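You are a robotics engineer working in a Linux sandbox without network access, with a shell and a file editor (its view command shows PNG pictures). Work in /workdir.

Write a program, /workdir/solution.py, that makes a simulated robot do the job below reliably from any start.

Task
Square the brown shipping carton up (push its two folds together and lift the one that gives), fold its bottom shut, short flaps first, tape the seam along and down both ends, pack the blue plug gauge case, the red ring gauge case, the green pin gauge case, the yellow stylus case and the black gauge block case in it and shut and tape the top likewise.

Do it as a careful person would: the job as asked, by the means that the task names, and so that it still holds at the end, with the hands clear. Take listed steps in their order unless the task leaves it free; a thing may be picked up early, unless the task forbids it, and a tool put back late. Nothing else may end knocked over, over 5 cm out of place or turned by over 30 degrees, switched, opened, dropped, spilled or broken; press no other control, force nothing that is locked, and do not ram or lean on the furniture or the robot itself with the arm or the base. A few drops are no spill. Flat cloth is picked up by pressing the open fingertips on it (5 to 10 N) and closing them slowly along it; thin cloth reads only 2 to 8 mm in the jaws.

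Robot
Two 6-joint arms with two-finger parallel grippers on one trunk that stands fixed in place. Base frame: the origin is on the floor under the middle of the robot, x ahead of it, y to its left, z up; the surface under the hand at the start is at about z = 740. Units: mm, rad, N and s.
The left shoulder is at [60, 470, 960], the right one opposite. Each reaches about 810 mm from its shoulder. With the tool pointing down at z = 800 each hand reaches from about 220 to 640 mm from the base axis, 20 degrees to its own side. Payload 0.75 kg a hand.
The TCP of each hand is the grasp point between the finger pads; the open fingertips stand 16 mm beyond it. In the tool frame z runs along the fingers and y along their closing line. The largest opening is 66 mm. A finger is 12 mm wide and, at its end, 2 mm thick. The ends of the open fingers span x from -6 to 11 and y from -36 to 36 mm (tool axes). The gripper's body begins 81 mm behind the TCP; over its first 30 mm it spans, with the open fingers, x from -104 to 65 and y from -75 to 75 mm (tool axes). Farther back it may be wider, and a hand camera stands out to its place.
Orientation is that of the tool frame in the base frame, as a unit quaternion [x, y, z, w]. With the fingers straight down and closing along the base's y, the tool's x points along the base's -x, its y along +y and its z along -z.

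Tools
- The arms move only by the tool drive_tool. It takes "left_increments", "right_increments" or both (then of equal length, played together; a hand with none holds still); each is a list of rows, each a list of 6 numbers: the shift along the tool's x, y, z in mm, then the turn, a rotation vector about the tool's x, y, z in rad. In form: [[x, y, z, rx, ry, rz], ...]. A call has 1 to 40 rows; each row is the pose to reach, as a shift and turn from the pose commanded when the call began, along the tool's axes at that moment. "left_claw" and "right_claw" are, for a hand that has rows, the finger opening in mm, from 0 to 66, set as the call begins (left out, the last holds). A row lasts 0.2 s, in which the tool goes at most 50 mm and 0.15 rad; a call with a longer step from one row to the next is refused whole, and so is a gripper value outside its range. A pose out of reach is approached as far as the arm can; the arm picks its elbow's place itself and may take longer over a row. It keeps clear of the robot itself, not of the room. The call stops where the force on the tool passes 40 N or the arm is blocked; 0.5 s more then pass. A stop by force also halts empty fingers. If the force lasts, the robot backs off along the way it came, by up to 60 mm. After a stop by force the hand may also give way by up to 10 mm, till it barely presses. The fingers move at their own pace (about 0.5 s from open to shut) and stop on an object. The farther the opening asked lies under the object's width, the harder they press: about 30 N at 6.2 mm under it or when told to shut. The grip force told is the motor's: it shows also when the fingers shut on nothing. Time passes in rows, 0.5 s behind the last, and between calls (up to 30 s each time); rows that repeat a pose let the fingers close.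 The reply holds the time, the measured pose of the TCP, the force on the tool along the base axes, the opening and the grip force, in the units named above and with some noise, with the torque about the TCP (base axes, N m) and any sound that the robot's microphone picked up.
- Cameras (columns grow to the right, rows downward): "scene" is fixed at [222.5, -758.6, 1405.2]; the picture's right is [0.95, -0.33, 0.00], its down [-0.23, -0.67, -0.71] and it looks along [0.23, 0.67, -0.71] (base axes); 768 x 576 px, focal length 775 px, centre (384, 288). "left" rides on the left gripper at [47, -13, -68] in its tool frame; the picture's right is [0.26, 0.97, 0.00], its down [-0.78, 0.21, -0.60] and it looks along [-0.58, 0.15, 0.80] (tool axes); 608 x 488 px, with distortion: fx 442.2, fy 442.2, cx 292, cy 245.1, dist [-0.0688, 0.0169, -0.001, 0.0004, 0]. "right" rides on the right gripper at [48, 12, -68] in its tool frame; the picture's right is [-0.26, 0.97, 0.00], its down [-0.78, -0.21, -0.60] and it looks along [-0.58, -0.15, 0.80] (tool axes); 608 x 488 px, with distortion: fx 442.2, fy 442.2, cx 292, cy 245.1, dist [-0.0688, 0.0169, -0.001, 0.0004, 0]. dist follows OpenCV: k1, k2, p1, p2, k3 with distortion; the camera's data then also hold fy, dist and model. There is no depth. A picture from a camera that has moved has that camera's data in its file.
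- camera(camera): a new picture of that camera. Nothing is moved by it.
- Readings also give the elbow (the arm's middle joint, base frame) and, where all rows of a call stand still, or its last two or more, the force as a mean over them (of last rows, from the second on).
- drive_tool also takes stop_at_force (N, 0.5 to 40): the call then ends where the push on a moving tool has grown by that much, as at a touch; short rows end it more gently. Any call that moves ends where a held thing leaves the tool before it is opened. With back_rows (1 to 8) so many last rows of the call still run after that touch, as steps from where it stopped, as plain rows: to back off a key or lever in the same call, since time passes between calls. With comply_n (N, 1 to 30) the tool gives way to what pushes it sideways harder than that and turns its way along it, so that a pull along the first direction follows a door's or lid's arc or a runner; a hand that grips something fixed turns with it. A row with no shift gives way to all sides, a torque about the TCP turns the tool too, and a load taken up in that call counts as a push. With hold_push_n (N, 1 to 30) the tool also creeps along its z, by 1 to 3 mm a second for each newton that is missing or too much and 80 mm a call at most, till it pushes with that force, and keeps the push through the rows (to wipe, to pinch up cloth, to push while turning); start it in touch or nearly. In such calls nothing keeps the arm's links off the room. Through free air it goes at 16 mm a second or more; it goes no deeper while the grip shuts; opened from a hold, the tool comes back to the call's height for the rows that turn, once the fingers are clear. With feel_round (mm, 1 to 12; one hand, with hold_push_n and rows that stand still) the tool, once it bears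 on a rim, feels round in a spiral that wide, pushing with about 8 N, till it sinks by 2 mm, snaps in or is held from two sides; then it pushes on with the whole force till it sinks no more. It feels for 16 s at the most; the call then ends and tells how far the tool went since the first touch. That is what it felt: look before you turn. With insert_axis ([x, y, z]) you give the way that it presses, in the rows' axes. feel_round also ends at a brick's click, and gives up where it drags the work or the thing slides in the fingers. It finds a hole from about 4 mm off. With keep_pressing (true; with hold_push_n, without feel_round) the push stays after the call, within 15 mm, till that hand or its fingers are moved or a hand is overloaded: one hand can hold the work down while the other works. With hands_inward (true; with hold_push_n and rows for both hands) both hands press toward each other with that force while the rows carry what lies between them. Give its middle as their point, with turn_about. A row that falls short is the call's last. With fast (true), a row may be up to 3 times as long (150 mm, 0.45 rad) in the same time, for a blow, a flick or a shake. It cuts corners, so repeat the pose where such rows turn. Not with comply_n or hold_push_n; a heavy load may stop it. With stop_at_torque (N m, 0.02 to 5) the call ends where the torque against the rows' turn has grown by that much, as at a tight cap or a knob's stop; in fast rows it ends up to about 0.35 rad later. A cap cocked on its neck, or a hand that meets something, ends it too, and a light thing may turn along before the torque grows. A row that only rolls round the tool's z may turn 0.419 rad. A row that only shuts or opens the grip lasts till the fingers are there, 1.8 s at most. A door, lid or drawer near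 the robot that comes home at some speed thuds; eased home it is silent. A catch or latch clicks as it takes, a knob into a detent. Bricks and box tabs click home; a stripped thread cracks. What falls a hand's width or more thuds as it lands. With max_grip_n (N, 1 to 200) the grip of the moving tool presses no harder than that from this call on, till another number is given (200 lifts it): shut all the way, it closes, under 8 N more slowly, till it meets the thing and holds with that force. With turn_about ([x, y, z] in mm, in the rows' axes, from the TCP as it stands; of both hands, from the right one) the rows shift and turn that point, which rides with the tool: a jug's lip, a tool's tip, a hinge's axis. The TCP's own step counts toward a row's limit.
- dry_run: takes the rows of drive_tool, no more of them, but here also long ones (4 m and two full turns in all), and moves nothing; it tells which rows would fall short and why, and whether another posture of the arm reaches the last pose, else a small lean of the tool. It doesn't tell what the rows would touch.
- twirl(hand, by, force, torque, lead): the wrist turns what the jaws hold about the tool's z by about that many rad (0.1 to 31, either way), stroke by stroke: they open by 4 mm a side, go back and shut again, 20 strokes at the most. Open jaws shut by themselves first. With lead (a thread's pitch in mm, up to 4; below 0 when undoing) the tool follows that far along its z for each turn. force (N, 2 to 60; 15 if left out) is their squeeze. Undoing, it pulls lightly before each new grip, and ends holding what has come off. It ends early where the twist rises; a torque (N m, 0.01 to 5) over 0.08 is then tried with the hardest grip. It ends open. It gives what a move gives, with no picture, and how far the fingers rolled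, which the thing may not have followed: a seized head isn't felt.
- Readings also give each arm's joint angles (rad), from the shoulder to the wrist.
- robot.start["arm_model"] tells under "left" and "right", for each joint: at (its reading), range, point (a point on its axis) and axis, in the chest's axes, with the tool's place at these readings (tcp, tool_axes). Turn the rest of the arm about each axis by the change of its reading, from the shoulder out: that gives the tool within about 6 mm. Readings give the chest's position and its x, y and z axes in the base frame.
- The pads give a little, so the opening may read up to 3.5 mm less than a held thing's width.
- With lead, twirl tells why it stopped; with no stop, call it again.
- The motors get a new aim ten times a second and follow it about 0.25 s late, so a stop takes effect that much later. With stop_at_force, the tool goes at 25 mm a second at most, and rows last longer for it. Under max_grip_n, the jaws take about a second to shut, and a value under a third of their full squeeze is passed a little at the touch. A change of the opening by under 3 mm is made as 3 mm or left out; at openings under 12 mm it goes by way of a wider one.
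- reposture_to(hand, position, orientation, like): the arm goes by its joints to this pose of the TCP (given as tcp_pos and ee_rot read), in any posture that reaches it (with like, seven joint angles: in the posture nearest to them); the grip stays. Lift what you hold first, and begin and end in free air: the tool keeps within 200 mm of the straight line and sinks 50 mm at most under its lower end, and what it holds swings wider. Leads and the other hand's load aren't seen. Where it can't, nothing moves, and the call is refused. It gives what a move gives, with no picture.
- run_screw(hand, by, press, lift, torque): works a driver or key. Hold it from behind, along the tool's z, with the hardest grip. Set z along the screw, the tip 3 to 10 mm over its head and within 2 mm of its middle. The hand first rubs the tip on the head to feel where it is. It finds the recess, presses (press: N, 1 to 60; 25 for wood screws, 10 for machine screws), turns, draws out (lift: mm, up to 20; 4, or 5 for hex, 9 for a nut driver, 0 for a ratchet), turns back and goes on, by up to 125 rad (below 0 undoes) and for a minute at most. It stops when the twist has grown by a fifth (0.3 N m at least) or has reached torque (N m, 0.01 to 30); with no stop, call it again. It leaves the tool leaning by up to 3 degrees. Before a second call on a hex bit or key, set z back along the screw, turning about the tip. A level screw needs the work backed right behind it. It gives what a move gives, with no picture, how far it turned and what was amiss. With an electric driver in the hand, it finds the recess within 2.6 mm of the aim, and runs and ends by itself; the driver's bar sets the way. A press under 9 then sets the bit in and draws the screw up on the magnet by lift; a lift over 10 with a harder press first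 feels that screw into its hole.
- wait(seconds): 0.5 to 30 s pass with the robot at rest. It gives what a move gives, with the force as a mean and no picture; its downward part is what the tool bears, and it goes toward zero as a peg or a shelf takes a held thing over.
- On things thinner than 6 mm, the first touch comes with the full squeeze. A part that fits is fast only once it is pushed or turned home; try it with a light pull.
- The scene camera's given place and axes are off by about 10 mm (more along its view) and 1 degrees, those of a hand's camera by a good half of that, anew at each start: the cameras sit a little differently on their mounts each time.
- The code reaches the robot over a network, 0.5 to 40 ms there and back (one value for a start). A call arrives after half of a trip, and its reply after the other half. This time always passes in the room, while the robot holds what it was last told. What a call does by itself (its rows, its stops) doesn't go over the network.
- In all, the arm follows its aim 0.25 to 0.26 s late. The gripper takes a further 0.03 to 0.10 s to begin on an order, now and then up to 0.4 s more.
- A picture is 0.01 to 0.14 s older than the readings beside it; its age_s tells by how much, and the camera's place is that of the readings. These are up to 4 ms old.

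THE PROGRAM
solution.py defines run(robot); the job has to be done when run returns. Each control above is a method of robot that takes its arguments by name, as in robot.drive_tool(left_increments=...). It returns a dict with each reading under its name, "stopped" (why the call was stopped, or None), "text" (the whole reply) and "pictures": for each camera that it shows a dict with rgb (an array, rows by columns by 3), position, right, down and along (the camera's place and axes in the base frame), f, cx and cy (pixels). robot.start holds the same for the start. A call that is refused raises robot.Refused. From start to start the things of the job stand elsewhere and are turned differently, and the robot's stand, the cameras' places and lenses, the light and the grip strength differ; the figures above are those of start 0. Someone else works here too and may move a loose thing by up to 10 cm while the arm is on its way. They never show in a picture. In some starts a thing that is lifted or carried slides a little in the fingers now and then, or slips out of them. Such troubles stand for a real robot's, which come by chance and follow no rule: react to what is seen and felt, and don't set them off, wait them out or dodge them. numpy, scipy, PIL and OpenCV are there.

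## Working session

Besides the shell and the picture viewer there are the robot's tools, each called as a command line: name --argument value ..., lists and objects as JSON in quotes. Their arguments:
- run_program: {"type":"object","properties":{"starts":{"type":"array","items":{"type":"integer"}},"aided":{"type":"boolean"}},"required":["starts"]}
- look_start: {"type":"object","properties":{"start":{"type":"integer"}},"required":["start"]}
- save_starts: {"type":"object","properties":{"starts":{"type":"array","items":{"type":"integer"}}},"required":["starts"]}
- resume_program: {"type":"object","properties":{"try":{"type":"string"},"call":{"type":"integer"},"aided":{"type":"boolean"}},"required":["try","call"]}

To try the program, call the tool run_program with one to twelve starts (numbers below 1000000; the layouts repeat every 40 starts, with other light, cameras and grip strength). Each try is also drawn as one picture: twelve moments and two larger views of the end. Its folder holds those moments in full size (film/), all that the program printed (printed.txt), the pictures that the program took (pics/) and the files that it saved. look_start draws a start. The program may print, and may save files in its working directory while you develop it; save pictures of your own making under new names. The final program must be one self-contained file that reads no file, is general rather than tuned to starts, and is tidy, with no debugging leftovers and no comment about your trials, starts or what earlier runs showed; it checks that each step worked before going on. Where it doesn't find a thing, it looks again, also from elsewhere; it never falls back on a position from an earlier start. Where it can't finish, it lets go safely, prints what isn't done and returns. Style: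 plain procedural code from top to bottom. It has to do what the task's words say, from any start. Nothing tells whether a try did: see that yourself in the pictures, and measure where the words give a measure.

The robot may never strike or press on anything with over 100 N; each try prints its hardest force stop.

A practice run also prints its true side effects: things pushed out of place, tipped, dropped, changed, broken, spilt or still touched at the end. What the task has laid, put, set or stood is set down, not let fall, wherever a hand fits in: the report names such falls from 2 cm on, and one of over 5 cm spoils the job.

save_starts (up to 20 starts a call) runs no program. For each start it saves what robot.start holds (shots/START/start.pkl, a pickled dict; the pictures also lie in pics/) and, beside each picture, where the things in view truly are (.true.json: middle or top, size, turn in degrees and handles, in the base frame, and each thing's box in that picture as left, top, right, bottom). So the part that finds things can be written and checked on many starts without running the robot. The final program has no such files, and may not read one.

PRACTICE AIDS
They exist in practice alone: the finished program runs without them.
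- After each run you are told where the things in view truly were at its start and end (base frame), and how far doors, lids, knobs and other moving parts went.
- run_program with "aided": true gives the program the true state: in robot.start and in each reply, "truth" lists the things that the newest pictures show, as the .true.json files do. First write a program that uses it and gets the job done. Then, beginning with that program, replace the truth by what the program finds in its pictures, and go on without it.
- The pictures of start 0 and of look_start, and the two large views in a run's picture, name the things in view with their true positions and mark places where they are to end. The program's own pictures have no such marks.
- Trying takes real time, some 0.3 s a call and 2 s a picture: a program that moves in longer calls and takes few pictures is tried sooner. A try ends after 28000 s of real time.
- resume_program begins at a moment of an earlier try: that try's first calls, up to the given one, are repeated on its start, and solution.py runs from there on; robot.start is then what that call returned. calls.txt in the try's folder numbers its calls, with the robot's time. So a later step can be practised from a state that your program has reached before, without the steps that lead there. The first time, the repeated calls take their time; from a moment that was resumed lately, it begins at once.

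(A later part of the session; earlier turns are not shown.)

View /workdir/tmp/a.png

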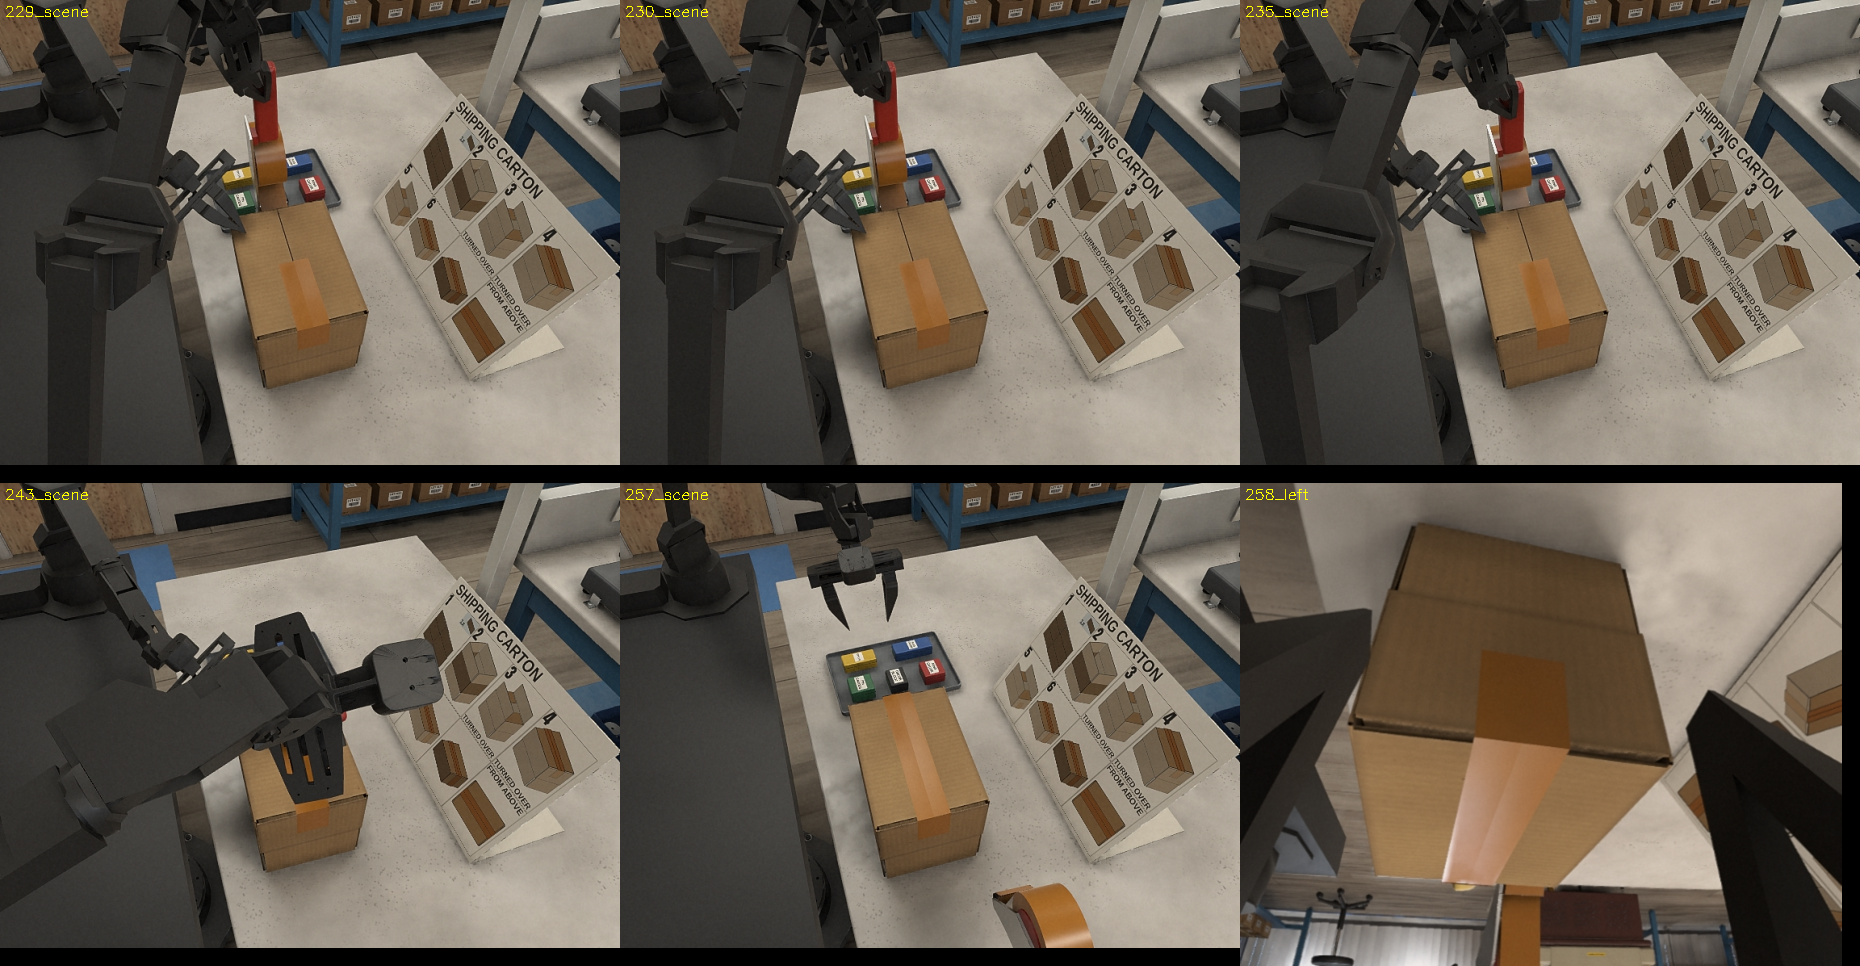

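```bash
cd /workdir && ls && ls dev tmp old && wc -l dev/*.py
```

```text
dev
last.sh
old
pics
pr.sh
runs
shots
solution.py
start0
tmp
x.sh
y.sh
dev:
__pycache__
aid.py
cam.py
head.py
kin.py
lib.py
mo.py
off.py
see.py

old:
aid.py
mo.py
off.py
see.py

tmp:
a.png
a1.png
a2.png
acc_left.png
acc_right.png
b.png
ba.py
ba_008_start38.pkl
cal.py
cal_056_start13.pkl
cal_056_start15.pkl
cal_056_start22.pkl
cal_056_start27.pkl
cal_056_start7.pkl
cal_056_start9.pkl
cal_058_start113.pkl
cal_058_start47.pkl
cal_058_start58.pkl
cal_058_start69.pkl
cal_058_start83.pkl
cal_058_start91.pkl
col.py
cone.py
crop.py
d2.py
design.py
det.py
det2.py
dl.txt
dr.txt
err.py
f70.pkl
f70.py
fit.py
fit2.py
fit3.py
g70.pkl
g70.py
grip.py
h70.py
j2.py
jd.npy
jl.py
lay.py
lay2.py
m0.png
m20.png
mont.py
mos.py
o1
o2
orth.py
sfm.py
sfm_008_start38.pkl
stiff.pkl
stiff.py
stiff2.py
stiff3.py
tile.py
tr.py
tr_056_start13.pkl
tr_056_start15.pkl
tr_056_start22.pkl
tr_056_start27.pkl
tr_056_start7.pkl
tr_056_start9.pkl
true38.pkl
v1.py
v70.txt
  108 dev/aid.py
   19 dev/cam.py
    6 dev/head.py
   47 dev/kin.py
  141 dev/lib.py
  271 dev/mo.py
   22 dev/off.py
  271 dev/see.py
  885 total
```

```bash
cd /workdir && cat dev/mo.py
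```

```text
import numpy as np
from scipy.spatial.transform import Rotation

X, Y, Z = np.eye(3)
rad = np.radians
HANDS = ('left', 'right')
SIDE = {'left': -1.0, 'right': 1.0}
SHOULDER = {'left': np.array([60., 470., 960.]), 'right': np.array([60., -470., 960.])}
UPPER, FORE, WRIST = np.hypot(60, 300), 300., 199.8
BEND = np.arctan2(60, 300)
LIMITS = np.array([[-3.0, 3.0], [-1.77, 1.19], [0.3, 3.05], [-3.0, 3.0], [0.2, 2.16], [-3.0, 3.0]])
FLANGE = np.array([[0, 0, 1.], [0, 1, 0], [-1, 0, 0]])
STIFFNESS = np.array([165., 200., 330., 70., 130., 16.])
SAG = np.array([0, 0.0027, 0.0014, 0.007, 0.004, 0])
FRICTION = np.array([0.003, 0.0072, 0.0075, 0.003, 0.004, 0.003])
GEARING = np.array([0.0003, 0.0015, 0.0002, 0.0005, 0.0005, 0])
HAND_BALLS = [[0, -55, -88, 33], [0, 55, -88, 33], [0, 0, -88, 40], [58, 0, -84, 30], [-55, 0, -117, 33], [-88, 0, -117, 33],
              [0, 0, -145, 42], [0, 0, -200, 48]]
S = {}


class Trouble(Exception):
    pass


def unit(v):
    v = np.asarray(v, float)
    return v / np.linalg.norm(v)


def mat(r):
    return Rotation.from_rotvec(r).as_matrix()


def rot(axis, angle):
    x, y, z = unit(axis)
    K = np.array([[0, -z, y], [z, 0, -x], [-y, x, 0]])
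    return np.eye(3) + np.sin(angle) * K + (1 - np.cos(angle)) * K @ K


def rotvec(R):
    return Rotation.from_matrix(R).as_rotvec()


def frame(z, x):
    z = unit(z)
    x = unit(np.asarray(x, float) - np.dot(x, z) * z)
    return np.column_stack([x, np.cross(z, x), z])


def chain(hand, q):
    s, (foot, G) = SIDE[hand], S[hand]['foot']
    A = G @ rot(Z, s * q[0])
    elbow = foot + A @ rot(Y, q[1]) @ [60., 0, 300.]
    B = A @ rot(Y, q[1] + q[2] - np.pi / 2)
    wrist = elbow + B[:, 0] * FORE
    C = B @ rot(X, s * q[3])
    D = C @ rot(Y, q[4])
    R = D @ rot(X, s * q[5]) @ FLANGE
    points = np.array([foot, foot, elbow, wrist, wrist, wrist])
    axes = np.array([s * G[:, 2], A[:, 1], A[:, 1], s * B[:, 0], C[:, 1], s * D[:, 0]])
    return wrist + R[:, 2] * WRIST, R, points, axes


def fk(hand, q):
    return chain(hand, q)[:2]


def ik(hand, p, R):
    s, (foot, G) = SIDE[hand], S[hand]['foot']
    w = (np.asarray(p) - R[:, 2] * WRIST - foot) @ G
    d = min(np.linalg.norm(w), UPPER + FORE - 0.001)
    q1 = np.arctan2(w[1], w[0])
    q2 = np.arctan2(np.hypot(w[0], w[1]), w[2]) - np.arccos((UPPER**2 + d * d - FORE**2) / (2 * UPPER * d)) - BEND
    q3 = np.pi - np.arccos((UPPER**2 + FORE**2 - d * d) / (2 * UPPER * FORE)) + BEND
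    M = (G @ rot(Z, q1) @ rot(Y, q2 + q3 - np.pi / 2)).T @ R @ FLANGE.T
    return np.array([s * q1, q2, q3, s * np.arctan2(M[1, 0], -M[2, 0]), np.arccos(np.clip(M[0, 0], -1, 1)),
                     s * np.arctan2(M[0, 1], M[0, 2])])


def margin(hand, p, R):
    q = ik(hand, p, R) - S[hand]['offset']
    return min((q - LIMITS[:, 0]).min(), (LIMITS[:, 1] - q).min())


def torques(points, axes, at, force):
    return np.sum(np.cross((at - points) / 1000, force) * axes, axis=1)


def weight_torques(hand, q):
    p, R, points, axes = chain(hand, q)
    g = torques(points, axes, points[3] + 100 * R[:, 2], 9.8 * Z)
    g[:3] += torques(points, axes, (points[2] + points[3]) / 2, 7.8 * Z)[:3]
    g[:2] += torques(points, axes, (points[0] + points[2]) / 2, 9.8 * Z)[:2]
    return g


def call(name, **arguments):
    reply = getattr(S['robot'], name)(**arguments)
    S['now'].update(reply)
    return reply


def reading(hand):
    return np.array(S['now'][hand + '_tcp_pos'], float), Rotation.from_quat(S['now'][hand + '_ee_rot']).as_matrix()


def joints(hand):
    (p, R), (foot, G) = reading(hand), S[hand]['foot']
    return ik(hand, foot + G @ (p - SHOULDER[hand]), G @ R) + S[hand]['offset']


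def pose(hand):
    return fk(hand, joints(hand))


def goal(hand):
    return fk(hand, S[hand]['q'])


def restart(hand):
    """Commands the arm to stay where it is, so that its commanded pose is known again."""
    S[hand].update(q=joints(hand), slip=np.zeros(6), trim=np.zeros(6))
    p, R = S[hand]['sent'] = command(hand, S[hand]['q'], np.zeros(3))
    call('reposture_to', hand=hand, position=p.tolist(), orientation=Rotation.from_matrix(R).as_quat().tolist(),
         like=list(S['now'][hand + '_joint angles']))


def command(hand, q, push):
    """The pose to send so that the soft, rubbing joints come to q while the tool pushes with this force."""
    arm = S[hand]
    arm['slip'] = np.clip(arm['slip'] + (q - arm['q']) / 0.004, -1, 1)
    arm['q'], arm['push'] = q, push
    p, R, points, axes = chain(hand, q)
    load = torques(points, axes, p + R @ arm['tip'], push)
    if arm['load'] is not None:
        load += torques(points, axes, p + R @ arm['load'][1], arm['load'][0] * Z)
    g = weight_torques(hand, q)
    give = load / STIFFNESS + SAG * g + (FRICTION + GEARING * np.abs(g + load)) * arm['slip']
    (p, R), (foot, G) = fk(hand, q - arm['offset'] + give + arm['trim']), arm['foot']
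    return SHOULDER[hand] + (p - foot) @ G, G.T @ R


def play(tracks, **options):
    """tracks: for each hand a list of (joint angles, push), one for each row."""
    poses = {h: [S[h]['sent']] for h in tracks}
    for row in zip(*tracks.values()):
        steps = {h: (*poses[h][-1], *command(h, *aim)) for h, aim in zip(tracks, row)}
        n = int(max(max(np.linalg.norm(p1 - p0) / 48, np.linalg.norm(rotvec(R1 @ R0.T)) / 0.145) for p0, R0, p1, R1 in steps.values())) + 1
        for h, (p0, R0, p1, R1) in steps.items():
            poses[h] += [(p0 + t * (p1 - p0), mat(t * rotvec(R1 @ R0.T)) @ R0) for t in np.arange(1, n + 1) / n]
    for first in range(1, len(poses[h]), 40):
        arguments = dict(options)
        for hand, way in poses.items():
            p0, R0 = way[first - 1]
            arguments[hand + '_increments'] = [np.r_[R0.T @ (p - p0), rotvec(R0.T @ R)].tolist() for p, R in way[first:first + 40]]
            S[hand]['sent'] = way[first:first + 40][-1]
        if call('drive_tool', **arguments)['stopped']:
            for hand in tracks:
                restart(hand)
            return False
    return True


def move(left=None, right=None, speed=25., turn=0.1, hold=0, by_joints=False, **options):
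    """Takes the hands through lists of (position, axes) or (position, axes, push). False if it was stopped."""
    ways = {h: [(*goal(h), S[h]['push'])] + [(np.asarray(w[0], float), w[1], np.asarray(w[2] if len(w) > 2 else (0, 0, 0), float))
                                             for w in way] for h, way in (('left', left), ('right', right)) if way}
    tracks = {h: [] for h in ways}
    for i in range(len(next(iter(ways.values()))) - 1):
        def between(h, t):
            (p0, R0, f0), (p1, R1, f1) = ways[h][i:i + 2]
            if by_joints:
                return (1 - t) * ik(h, p0, R0) + t * ik(h, p1, R1), f0 + t * (f1 - f0)
            return ik(h, p0 + t * (p1 - p0), mat(t * rotvec(R1 @ R0.T)) @ R0), f0 + t * (f1 - f0)
        need = 0
        for h in ways:
            P = [fk(h, between(h, t)[0]) for t in np.linspace(0, 1, 7)]
            need = max(need, np.linalg.norm(ways[h][i + 1][2] - ways[h][i][2]) / 6,
                       *[6 * max(np.linalg.norm(b[0] - a[0]) / speed, np.linalg.norm(rotvec(b[1] @ a[1].T)) / turn) for a, b in zip(P, P[1:])])
        n = int(need) + 1
        for h in ways:
            tracks[h] += [between(h, (j + 1) / n) for j in range(n)]
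    for h, track in tracks.items():
        Q = np.array([S[h]['q']] + [t[0] for t in track]) - S[h]['offset']
        if np.any(Q[1:] < LIMITS[:, 0] - 0.03) or np.any(Q[1:] > LIMITS[:, 1] + 0.02) or np.abs(np.diff(Q, axis=0)).max() > 1:
            raise Trouble(f'the {h} arm cannot go there {Q.min(0).round(2)} {Q.max(0).round(2)}')
        track += [track[-1]] * hold
    return play(tracks, **options)


def settle(*hands, within=1.5):
    for _ in range(3):
        off = [h for h in hands if np.linalg.norm(np.subtract(*[p + R @ S[h]['tip'] for p, R in (pose(h), goal(h))])) > within]
        if not off:
            return
        for h in off:
            miss = S[h]['q'] - joints(h)
            short = miss * S[h]['slip'] > 0
            S[h]['trim'] = S[h]['trim'] + np.clip(miss, -0.02, 0.02) * np.where(short, 1, 0.5)
            S[h]['slip'] = np.where(np.abs(miss) > 0.002, np.sign(miss), S[h]['slip'])
        play({h: [(S[h]['q'], S[h]['push'])] for h in off})


def balls(hand, q):
    """Spheres (x, y, z, radius) that wrap the hand, its load and the forearm."""
    p, R, points, _ = chain(hand, q)
    half = S['now'][hand + '_gripper_width'] / 2
    local = np.array([[2, s * (half + out), z, r] for s in (-1, 1) for out, z, r in ((2, 8, 9), (8, -20, 17), (12, -50, 22))]
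                     + HAND_BALLS + S[hand]['held'], float)
    forearm = [np.r_[points[3] + t * (points[2] - points[3]), 45] for t in (0.25, 0.5, 0.75, 1)]
    return np.vstack([np.c_[p + local[:, :3] @ R.T, local[:, 3]], forearm])


def gaps(hand, q, other):
    B = balls(hand, q)
    out = [np.linalg.norm(B[:, None, :3] - other[:, :3], axis=2) - other[:, 3]]
    for centre, axes, half in S['things'].values():
        d = np.abs((B[:, :3] - centre) @ axes) - half
        out.append((np.linalg.norm(np.maximum(d, 0), axis=1) + np.minimum(d.max(axis=1), 0))[:, None])
    return np.hstack(out) - B[:, 3:]


def travel(hand, p, R, *_, **options):
    """Takes one hand to a pose round everything that is known to stand in the way."""
    name = HANDS[hand == 'left']
    other = balls(name, S[name]['q'])
    first, last = S[hand]['q'], ik(hand, p, R)
    need = np.minimum(np.minimum(gaps(hand, first, other), gaps(hand, last, other)) - 4, 25)

    def length(a, b):
        return np.abs((b - a) * [450, 450, 350, 120, 220, 90]).sum()

    def free(a, b):
        steps = np.linspace(0, 1, int(length(a, b) / 30) + 3)[1:]
        return all((gaps(hand, a + t * (b - a), other) >= need).all() for t in steps[np.argsort(np.abs(steps - 0.5))])

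    rng = np.random.default_rng(0)
    nodes, ways = [first], [[]]
    ends, backs = [last], [[last]]
    way = [last] if free(first, last) else None
    for spread in np.repeat([0.15, 0.3, 0.5, 0.8], 4):
        if way:
            break
        tries = first + rng.uniform(-0.1, 1.1, (25, 1)) * (last - first) + rng.normal(size=(25, 6)) * spread - [0, spread / 2, 0, 0, 0, 0]
        for q in sorted(np.clip(tries, LIMITS[:, 0] + 0.05, LIMITS[:, 1] - 0.05), key=lambda q: length(first, q) + length(q, last)):
            if (gaps(hand, q, other) < need).any():
                continue
            i, j = (next((k for k in np.argsort([length(n, q) for n in tree])[:3] if free(tree[k], q)), None) for tree in (nodes, ends))
            if i is not None and j is not None:
                way = ways[i] + [q] + backs[j]
                break
            if i is not None:
                nodes.append(q), ways.append(ways[i] + [q])
            if j is not None:
                ends.append(q), backs.append([q] + backs[j])
    if not way:
        raise Trouble(f'no free way for the {hand} arm')
    return move(**{hand: [fk(hand, q) for q in way]}, by_joints=True, **options)


def trust(hand, errors):
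    """Takes on the errors of the joint readings (6), of the camera's mount (3 + 3) and of the arm's foot (3 + 2)."""
    S[hand].update(offset=errors[:6], mount=(errors[6:9], mat(errors[9:12])), foot=(SHOULDER[hand] + errors[12:15], mat([*errors[15:], 0])))


def begin(robot):
    S.update(robot=robot, now=dict(robot.start), things={})
    for hand in HANDS:
        S[hand] = dict(tip=np.array([2., 0, 16]), load=None, held=[])
        trust(hand, np.zeros(17))
```

```bash
cd /workdir && cat dev/see.py
```

```text
import cv2
from scipy.ndimage import map_coordinates
from scipy.optimize import least_squares
from scipy.sparse import coo_matrix
from scipy.sparse.csgraph import connected_components
from mo import *

TABLE = 740.
LEVELS = np.array([TABLE, TABLE + 12.8])
CASES = dict(blue=(90, 36, 28), red=(48, 48, 30), green=(52, 48, 32), yellow=(75, 36, 26), black=(50, 40, 28))
ANY = (-180, 180)
COLOURS = dict(brown=((38, 72), (0.19, 9), (0.15, 9)), red=((-25, 22), (0.25, 9), (0.15, 9)), yellow=((69, 105), (0.25, 9), (0.2, 9)),
               green=((120, 180), (0.15, 9), (0.12, 9)), blue=((-150, -105), (0.22, 9), (0.15, 9)), black=(ANY, (0, 0.15), (0.62, 9)),
               grey=(ANY, (0, 0.25), (0.2, 0.68)), white=(ANY, (0, 0.12), (0.7, 9)))


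def snap(hand):
    picture = call('camera', camera=hand)['pictures'][hand]
    p, R = reading(hand)
    axes = Rotation.from_matrix(np.column_stack([picture['right'], picture['down'], picture['along']])).as_matrix()
    return aim(dict(hand=hand, rgb=picture['rgb'], q=joints(hand) - S[hand]['offset'], mount=(R.T @ (picture['position'] - p), R.T @ axes),
                    focal=np.array([picture['f'], picture['fy']]), centre=np.array([picture['cx'], picture['cy']]), dist=picture['dist']))


def aim(view):
    arm = S[view['hand']]
    p, R = fk(view['hand'], view['q'] + arm['offset'])
    view['eye'], view['axes'] = p + R @ (view['mount'][0] + arm['mount'][0]), R @ view['mount'][1] @ arm['mount'][1]
    return view


def project(view, points):
    c = (np.asarray(points) - view['eye']) @ view['axes']
    n = c[..., :2] / np.maximum(c[..., 2:], 1)
    r = np.minimum((n * n).sum(axis=-1, keepdims=True), 2)
    k1, k2, p1, p2, _ = view['dist']
    return (n * (1 + r * (k1 + r * k2) + 2 * (n @ [p2, p1])[..., None]) + r * [p2, p1]) * view['focal'] + view['centre']


def sample(view, image, points):
    pixels = project(view, points).astype(np.float32)
    return cv2.remap(image, pixels[..., 0], pixels[..., 1], cv2.INTER_LINEAR)


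def grid(low, high, step, z):
    x, y = np.meshgrid(np.arange(low[0], high[0], step), np.arange(low[1], high[1], step), indexing='ij')
    return np.dstack([x, y, np.full_like(x, z)])


def features(view):
    """Distinct spots of a picture as seen from above: their places on the table, rays in the camera's axes, and looks."""
    middle = view['eye'] + view['axes'][:, 2] * (TABLE - view['eye'][2]) / view['axes'][2, 2]
    points = grid(middle - 350, middle + 350, 0.7, TABLE + 5)
    grey = cv2.GaussianBlur(cv2.cvtColor(view['rgb'], cv2.COLOR_RGB2GRAY), (0, 0), 0.6)
    inside = cv2.erode(sample(view, S[view['hand']]['clear'], points), np.ones((9, 9)))
    spots, looks = cv2.SIFT_create(1500, contrastThreshold=0.012).detectAndCompute(sample(view, grey, points), inside)
    places = points[0, 0] + np.array([[s.pt[1], s.pt[0], 0] for s in spots]) * 0.7
    rays = (places - view['eye']) @ view['axes']
    return places, rays / np.linalg.norm(rays, axis=1, keepdims=True), looks


def matches(views):
    """For all spots their view and ray; the pairs of spots that look alike; and which pairs lie in one plane."""
    found = [features(v) for v in views]
    first = np.cumsum([0] + [len(f[0]) for f in found])
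    pairs, flat = [], []
    for i, (places, _, looks) in enumerate(found):
        for j in range(i):
            alike = np.array([(a.queryIdx, a.trainIdx) for a, b in cv2.BFMatcher().knnMatch(looks, found[j][2], k=2)
                              if a.distance < 0.78 * b.distance and np.linalg.norm(places[a.queryIdx] - found[j][0][a.trainIdx]) < 160])
            if len(alike) >= 12:
                good = cv2.findHomography(places[alike[:, 0], :2], found[j][0][alike[:, 1], :2], cv2.RANSAC, 4.0)[1].ravel() > 0
                pairs += list(alike + first[[i, j]])
                flat += list(good & (good.sum() >= 10))
    return np.repeat(np.arange(len(views)), np.diff(first)), np.vstack([f[1] for f in found]), np.array(pairs), np.array(flat)


def triangulate(views, seen, rays, spot):
    """The points that the rays meet in, and by how many pixels each ray misses its point."""
    eyes = np.array([v['eye'] for v in views])[seen]
    rays = np.einsum('nij,nj->ni', np.array([v['axes'] for v in views])[seen], rays)
    across = np.eye(3) - rays[:, :, None] * rays[:, None]
    gather = coo_matrix((np.ones(len(spot)), (spot, np.arange(len(spot))))).tocsr()
    points = np.linalg.solve((gather @ across.reshape(-1, 9)).reshape(-1, 3, 3) + 1e-9 * np.eye(3),
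                             (gather @ np.einsum('nij,nj->ni', across, eyes))[..., None])[..., 0]
    d = points[spot] - eyes
    return points, np.cross(rays, d) / np.linalg.norm(d, axis=1, keepdims=True) * views[0]['focal'][0]


def calibrate(views):
    """Finds the errors of both arms that make all views agree. Returns the points that the views share."""
    spread = np.array([0.04] * 6 + [6.] * 3 + [0.01] * 3 + [3.] * 3 + [0.006] * 2)
    seen, rays, pairs, good = matches(views)
    x = np.zeros(34)

    def meet(x, sightings):
        for hand, errors in zip(HANDS, x.reshape(2, 17) * spread):
            trust(hand, errors)
        return triangulate([aim(v) for v in views], *sightings)

    def misses(x):
        points, miss = meet(x, sightings)
        return np.r_[(miss * weight[spot, None]).ravel(), (points[:, 2] - level) * pull, x * 0.7]

    for scales in ((30, 10, 4, 2), (2, 1.2, 1, 1)):
        spot = connected_components(coo_matrix((np.ones(good.sum()), pairs[good].T), shape=(len(seen),) * 2))[1]
        keep = np.bincount(spot)[spot] >= 3
        spot = np.unique(spot[keep], return_inverse=True)[1]
        sightings = seen[keep], rays[keep], spot
        for scale in scales:
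            points, miss = meet(x, sightings)
            worst = np.zeros(len(points))
            np.maximum.at(worst, spot, np.linalg.norm(miss, axis=1))
            weight = 1 / np.sqrt(1 + (worst / scale) ** 4)
            off = points[:, 2, None] - LEVELS
            off -= max(np.arange(-7, 7, 0.25), key=lambda dz: weight @ np.exp(-((off - dz) / 1.5) ** 2).sum(axis=1))
            level = LEVELS[np.abs(off).argmin(axis=1)]
            pull = 0.25 * weight * (np.abs(off).min(axis=1) < 1.8) * (scale < 2)
            x = least_squares(misses, x, max_nfev=3).x
        miss = meet(x, (seen[pairs].ravel(), rays[pairs].reshape(-1, 3), np.repeat(np.arange(len(pairs)), 2)))[1]
        good = np.linalg.norm(miss[::2], axis=1) < 0.9
    if np.mean(worst < 2) < 0.6:
        raise Trouble('the pictures do not agree with each other')
    S['dbg'] = worst, np.bincount(seen[keep]), x
    return meet(x, sightings)[0][worst < 1.5]


def tints(view):
    """Hue in degrees, colourfulness and lightness of each pixel, with the bare table as white."""
    if 'tints' not in view:
        rgb = cv2.GaussianBlur(view['rgb'].astype(np.float32), (0, 0), 0.9) / S[view['hand']]['white']
        a, b = np.log((rgb[..., 0] + 8) / (rgb[..., 1] + 8)), np.log((rgb[..., 1] + 8) / (rgb[..., 2] + 8))
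        light = rgb.max(axis=2)
        view['tints'] = np.degrees(np.arctan2(b, a)), np.hypot(a, b), light / max(np.percentile(light, 97), 190)
    return view['tints']


def patch(view, colour):
    """Where a picture shows this colour, and where it can be told at all."""
    hue, strength, light = tints(view)
    hues, strengths, lights = COLOURS[colour]
    mask = np.uint8((hue >= hues[0]) & (hue <= hues[1]) & (strength >= strengths[0]) & (strength <= strengths[1]) & (light >= lights[0]) & (light <= lights[1]))
    known = S[view['hand']]['clear'] // 255 if colour in ('black', 'grey', 'white') else np.uint8((light > 0.36) | (mask > 0))
    mask = cv2.morphologyEx(cv2.morphologyEx(mask & known, cv2.MORPH_OPEN, np.ones((2, 2))), cv2.MORPH_CLOSE, np.ones((5, 5)))
    if colour == 'black':
        mask = dark_labels(mask, np.uint8((strength < 0.15) & (light < 0.58)))
    elif colour not in ('brown', 'white'):
        cv2.drawContours(mask, cv2.findContours(mask, cv2.RETR_EXTERNAL, cv2.CHAIN_APPROX_SIMPLE)[0], -1, 1, -1)
    return mask, cv2.erode(cv2.morphologyEx(known | mask, cv2.MORPH_OPEN, np.ones((5, 5))), np.ones((7, 7)), borderValue=0)


def dark_labels(white, dark):
    """The white labels that have a dark, colourless rim: the black case is known by its label."""
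    labels = np.zeros_like(white)
    for outline in cv2.findContours(white, cv2.RETR_LIST, cv2.CHAIN_APPROX_SIMPLE)[0]:
        if 100 < cv2.contourArea(outline) < 15000:
            label = cv2.fillConvexPoly(np.zeros_like(white), cv2.convexHull(outline), 1)
            if white[label > 0].mean() > 0.5 and dark[cv2.dilate(label, np.ones((7, 7))) > cv2.dilate(label, np.ones((3, 3)))].mean() > 0.85:
                labels |= label
    return labels


def overview(views, colour, points):
    """For points in the room, the share of the views in which they have this colour."""
    votes = sum(sample(v, np.float32(np.dstack([m * k, k])), points) for v in views for m, k in [patch(v, colour)])
    return votes[..., 0] / np.maximum(votes[..., 1], 0.9)


def block(centre, axes, half):
    corners = np.array([[-1, -1], [1, -1], [1, 1], [-1, 1], ])
    return [centre + (np.insert(corners, k, s, axis=1) * half) @ axes.T for k in range(3) for s in (-1, 1)]


def rims(faces, n=12):
    """Points all round the rim of each face."""
    return np.array([f if len(f) > 4 else (f[:, None] + (np.roll(f, -1, axis=0) - f)[:, None] * np.arange(n)[:, None] / n).reshape(-1, 3) for f in faces])


def search(share, points, shape, yaws):
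    """The place and turn at which a shape, seen from above, covers a colour best and has none of it round about."""
    step = points[1, 0, 0] - points[0, 0, 0]
    best = []
    for yaw in yaws:
        outline = rims(shape([0, 0, yaw]))[..., 1::-1] / step
        n = int(np.abs(outline).max()) + 8
        inside = np.zeros((2 * n + 1, 2 * n + 1), np.float32)
        for face in outline:
            cv2.fillPoly(inside, [np.int32(np.round(face + n))], 1)
        around = cv2.dilate(inside, np.ones((13, 13))) - cv2.dilate(inside, np.ones((3, 3)))
        score = cv2.filter2D(np.float32(share), -1, inside / inside.sum() - around / around.sum(), borderType=cv2.BORDER_CONSTANT)
        best.append((score.max(), *points.reshape(-1, 3)[score.argmax(), :2], yaw))
    return np.array(max(best)[1:]), max(best)[0]


def fit(views, colour, shape, guess, spread):
    """Moves a shape till its outline lies on the outline of a colour. Returns its figures and the share of the outline that agrees."""
    maps = []
    for view in views:
        mask, known = patch(view, colour)
        far = cv2.distanceTransform(1 - (cv2.morphologyEx(mask, cv2.MORPH_GRADIENT, cv2.getStructuringElement(cv2.MORPH_CROSS, (3, 3))) & known), cv2.DIST_L2, 5)
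        maps.append((view, np.minimum(far + 0.5, 200) * (1 - 2. * mask), known))

    def misses(x):
        points = rims(shape(guess + x * spread))
        return np.r_[np.concatenate([map_coordinates(far, project(v, points[on]).T[::-1], order=1, mode='nearest') for (v, far, _), on in zip(maps, chosen)]), x]

    x = np.zeros(len(guess))
    for scale in (25, 10, 4, 1.5, 1.5):
        points, chosen = rims(shape(guess + x * spread)), []
        for view, _, known in maps:
            pixels = np.int32(np.round(project(view, points)))
            drawn = np.zeros_like(known)
            for face in pixels:
                cv2.fillPoly(drawn, [face], 1)
            rim = known & (1 - cv2.erode(drawn, np.ones((3, 3))))
            chosen.append(rim[np.clip(pixels[..., 1], 0, len(rim) - 1), np.clip(pixels[..., 0], 0, rim.shape[1] - 1)] > 0)
        if sum(on.sum() for on in chosen) < 12:
            return guess, 0.
        x = least_squares(misses, x, loss='cauchy', f_scale=scale, diff_step=None, max_nfev=8).x
    return guess + x * spread, np.mean(np.abs(misses(x)[:-len(x)]) < 3)


def level(x, z):
    return np.array([x[0], x[1], z]), rot(Z, x[2])


def flat_shape(x):
    return block(*level(x, TABLE + 6), np.array([130, 193, 4.5])) + block(*level(x, TABLE + 6), np.array([50, 197, 4.5]))


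def tray_shape(x):
    return block(*level(x, TABLE + 8), np.array([135, 95, 8]))


def case_shape(colour, floor=TABLE + 4):
    half = np.array(CASES[colour]) / 2
    if colour == 'black':
        return lambda x: block(*level(x, floor + 2 * half[2]), np.array([21, 10.5, 0]))[-1:]
    return lambda x: block(*level(x, floor + half[2]), half)


def gun_faces(origin, axes):
    """The red parts of the tape gun, about the middle of its roll at the height of the handle's middle."""
    a = np.arange(48) * np.pi / 24
    return block(origin + axes @ [-124, -26, 0], axes, np.array([64, 11, 15])) + [origin + np.c_[37 * np.cos(a), 37 * np.sin(a), 27 + 0 * a] @ axes.T]


def gun_shape(x):
    return gun_faces(*level(x, TABLE + 29))


def find(views, colour, shape, z, low, high, yaws=range(-90, 90, 6)):
    """Place and turn of a thing that lies between two corners, or None."""
    points = grid((max(low[0], S['edge'] - 140 * (colour == 'brown')), low[1]), high, 2.5, z)
    guess, score = search(overview(views, colour, points), points, shape, rad(yaws))
    x, agrees = fit(views, colour, shape, guess, np.array([15, 15, 0.2]))
    S['dbg'] = score, agrees
    return x if score > 0.25 and agrees > 0.55 else None


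def find_card(views):
    """The leaflet that leans behind the work, by the thin dark line at its foot."""
    points = grid((S['edge'] + 300, -750), (S['edge'] + 540, 400), 2, TABLE + 2)
    lines = [np.where(cv2.erode(sample(v, patch(v, 'white')[1], points), np.ones((9, 9))) > 0, cv2.morphologyEx(
        sample(v, tints(v)[2], points), cv2.MORPH_BLACKHAT, np.ones((7, 1))), np.nan) for v in views]
    lines = np.nanmedian(lines + [np.zeros(points.shape[:2])], axis=0).clip(0, 0.1)
    lines *= cv2.dilate(np.maximum(overview(views, 'brown', points), overview(views, 'grey', points)), np.ones((5, 5))) < 0.6
    x, score = search(lines, points, lambda x: block(*level(x, 0), np.array([1.5, 205, 0])), rad(np.arange(-20, 20, 1)))
    S['dbg'] = score, lines
    foot, axes = level(x, TABLE)
    return foot + axes @ [99, 0, 132], axes @ rot(Y, rad(37)), np.array([4, 215, 166])
```

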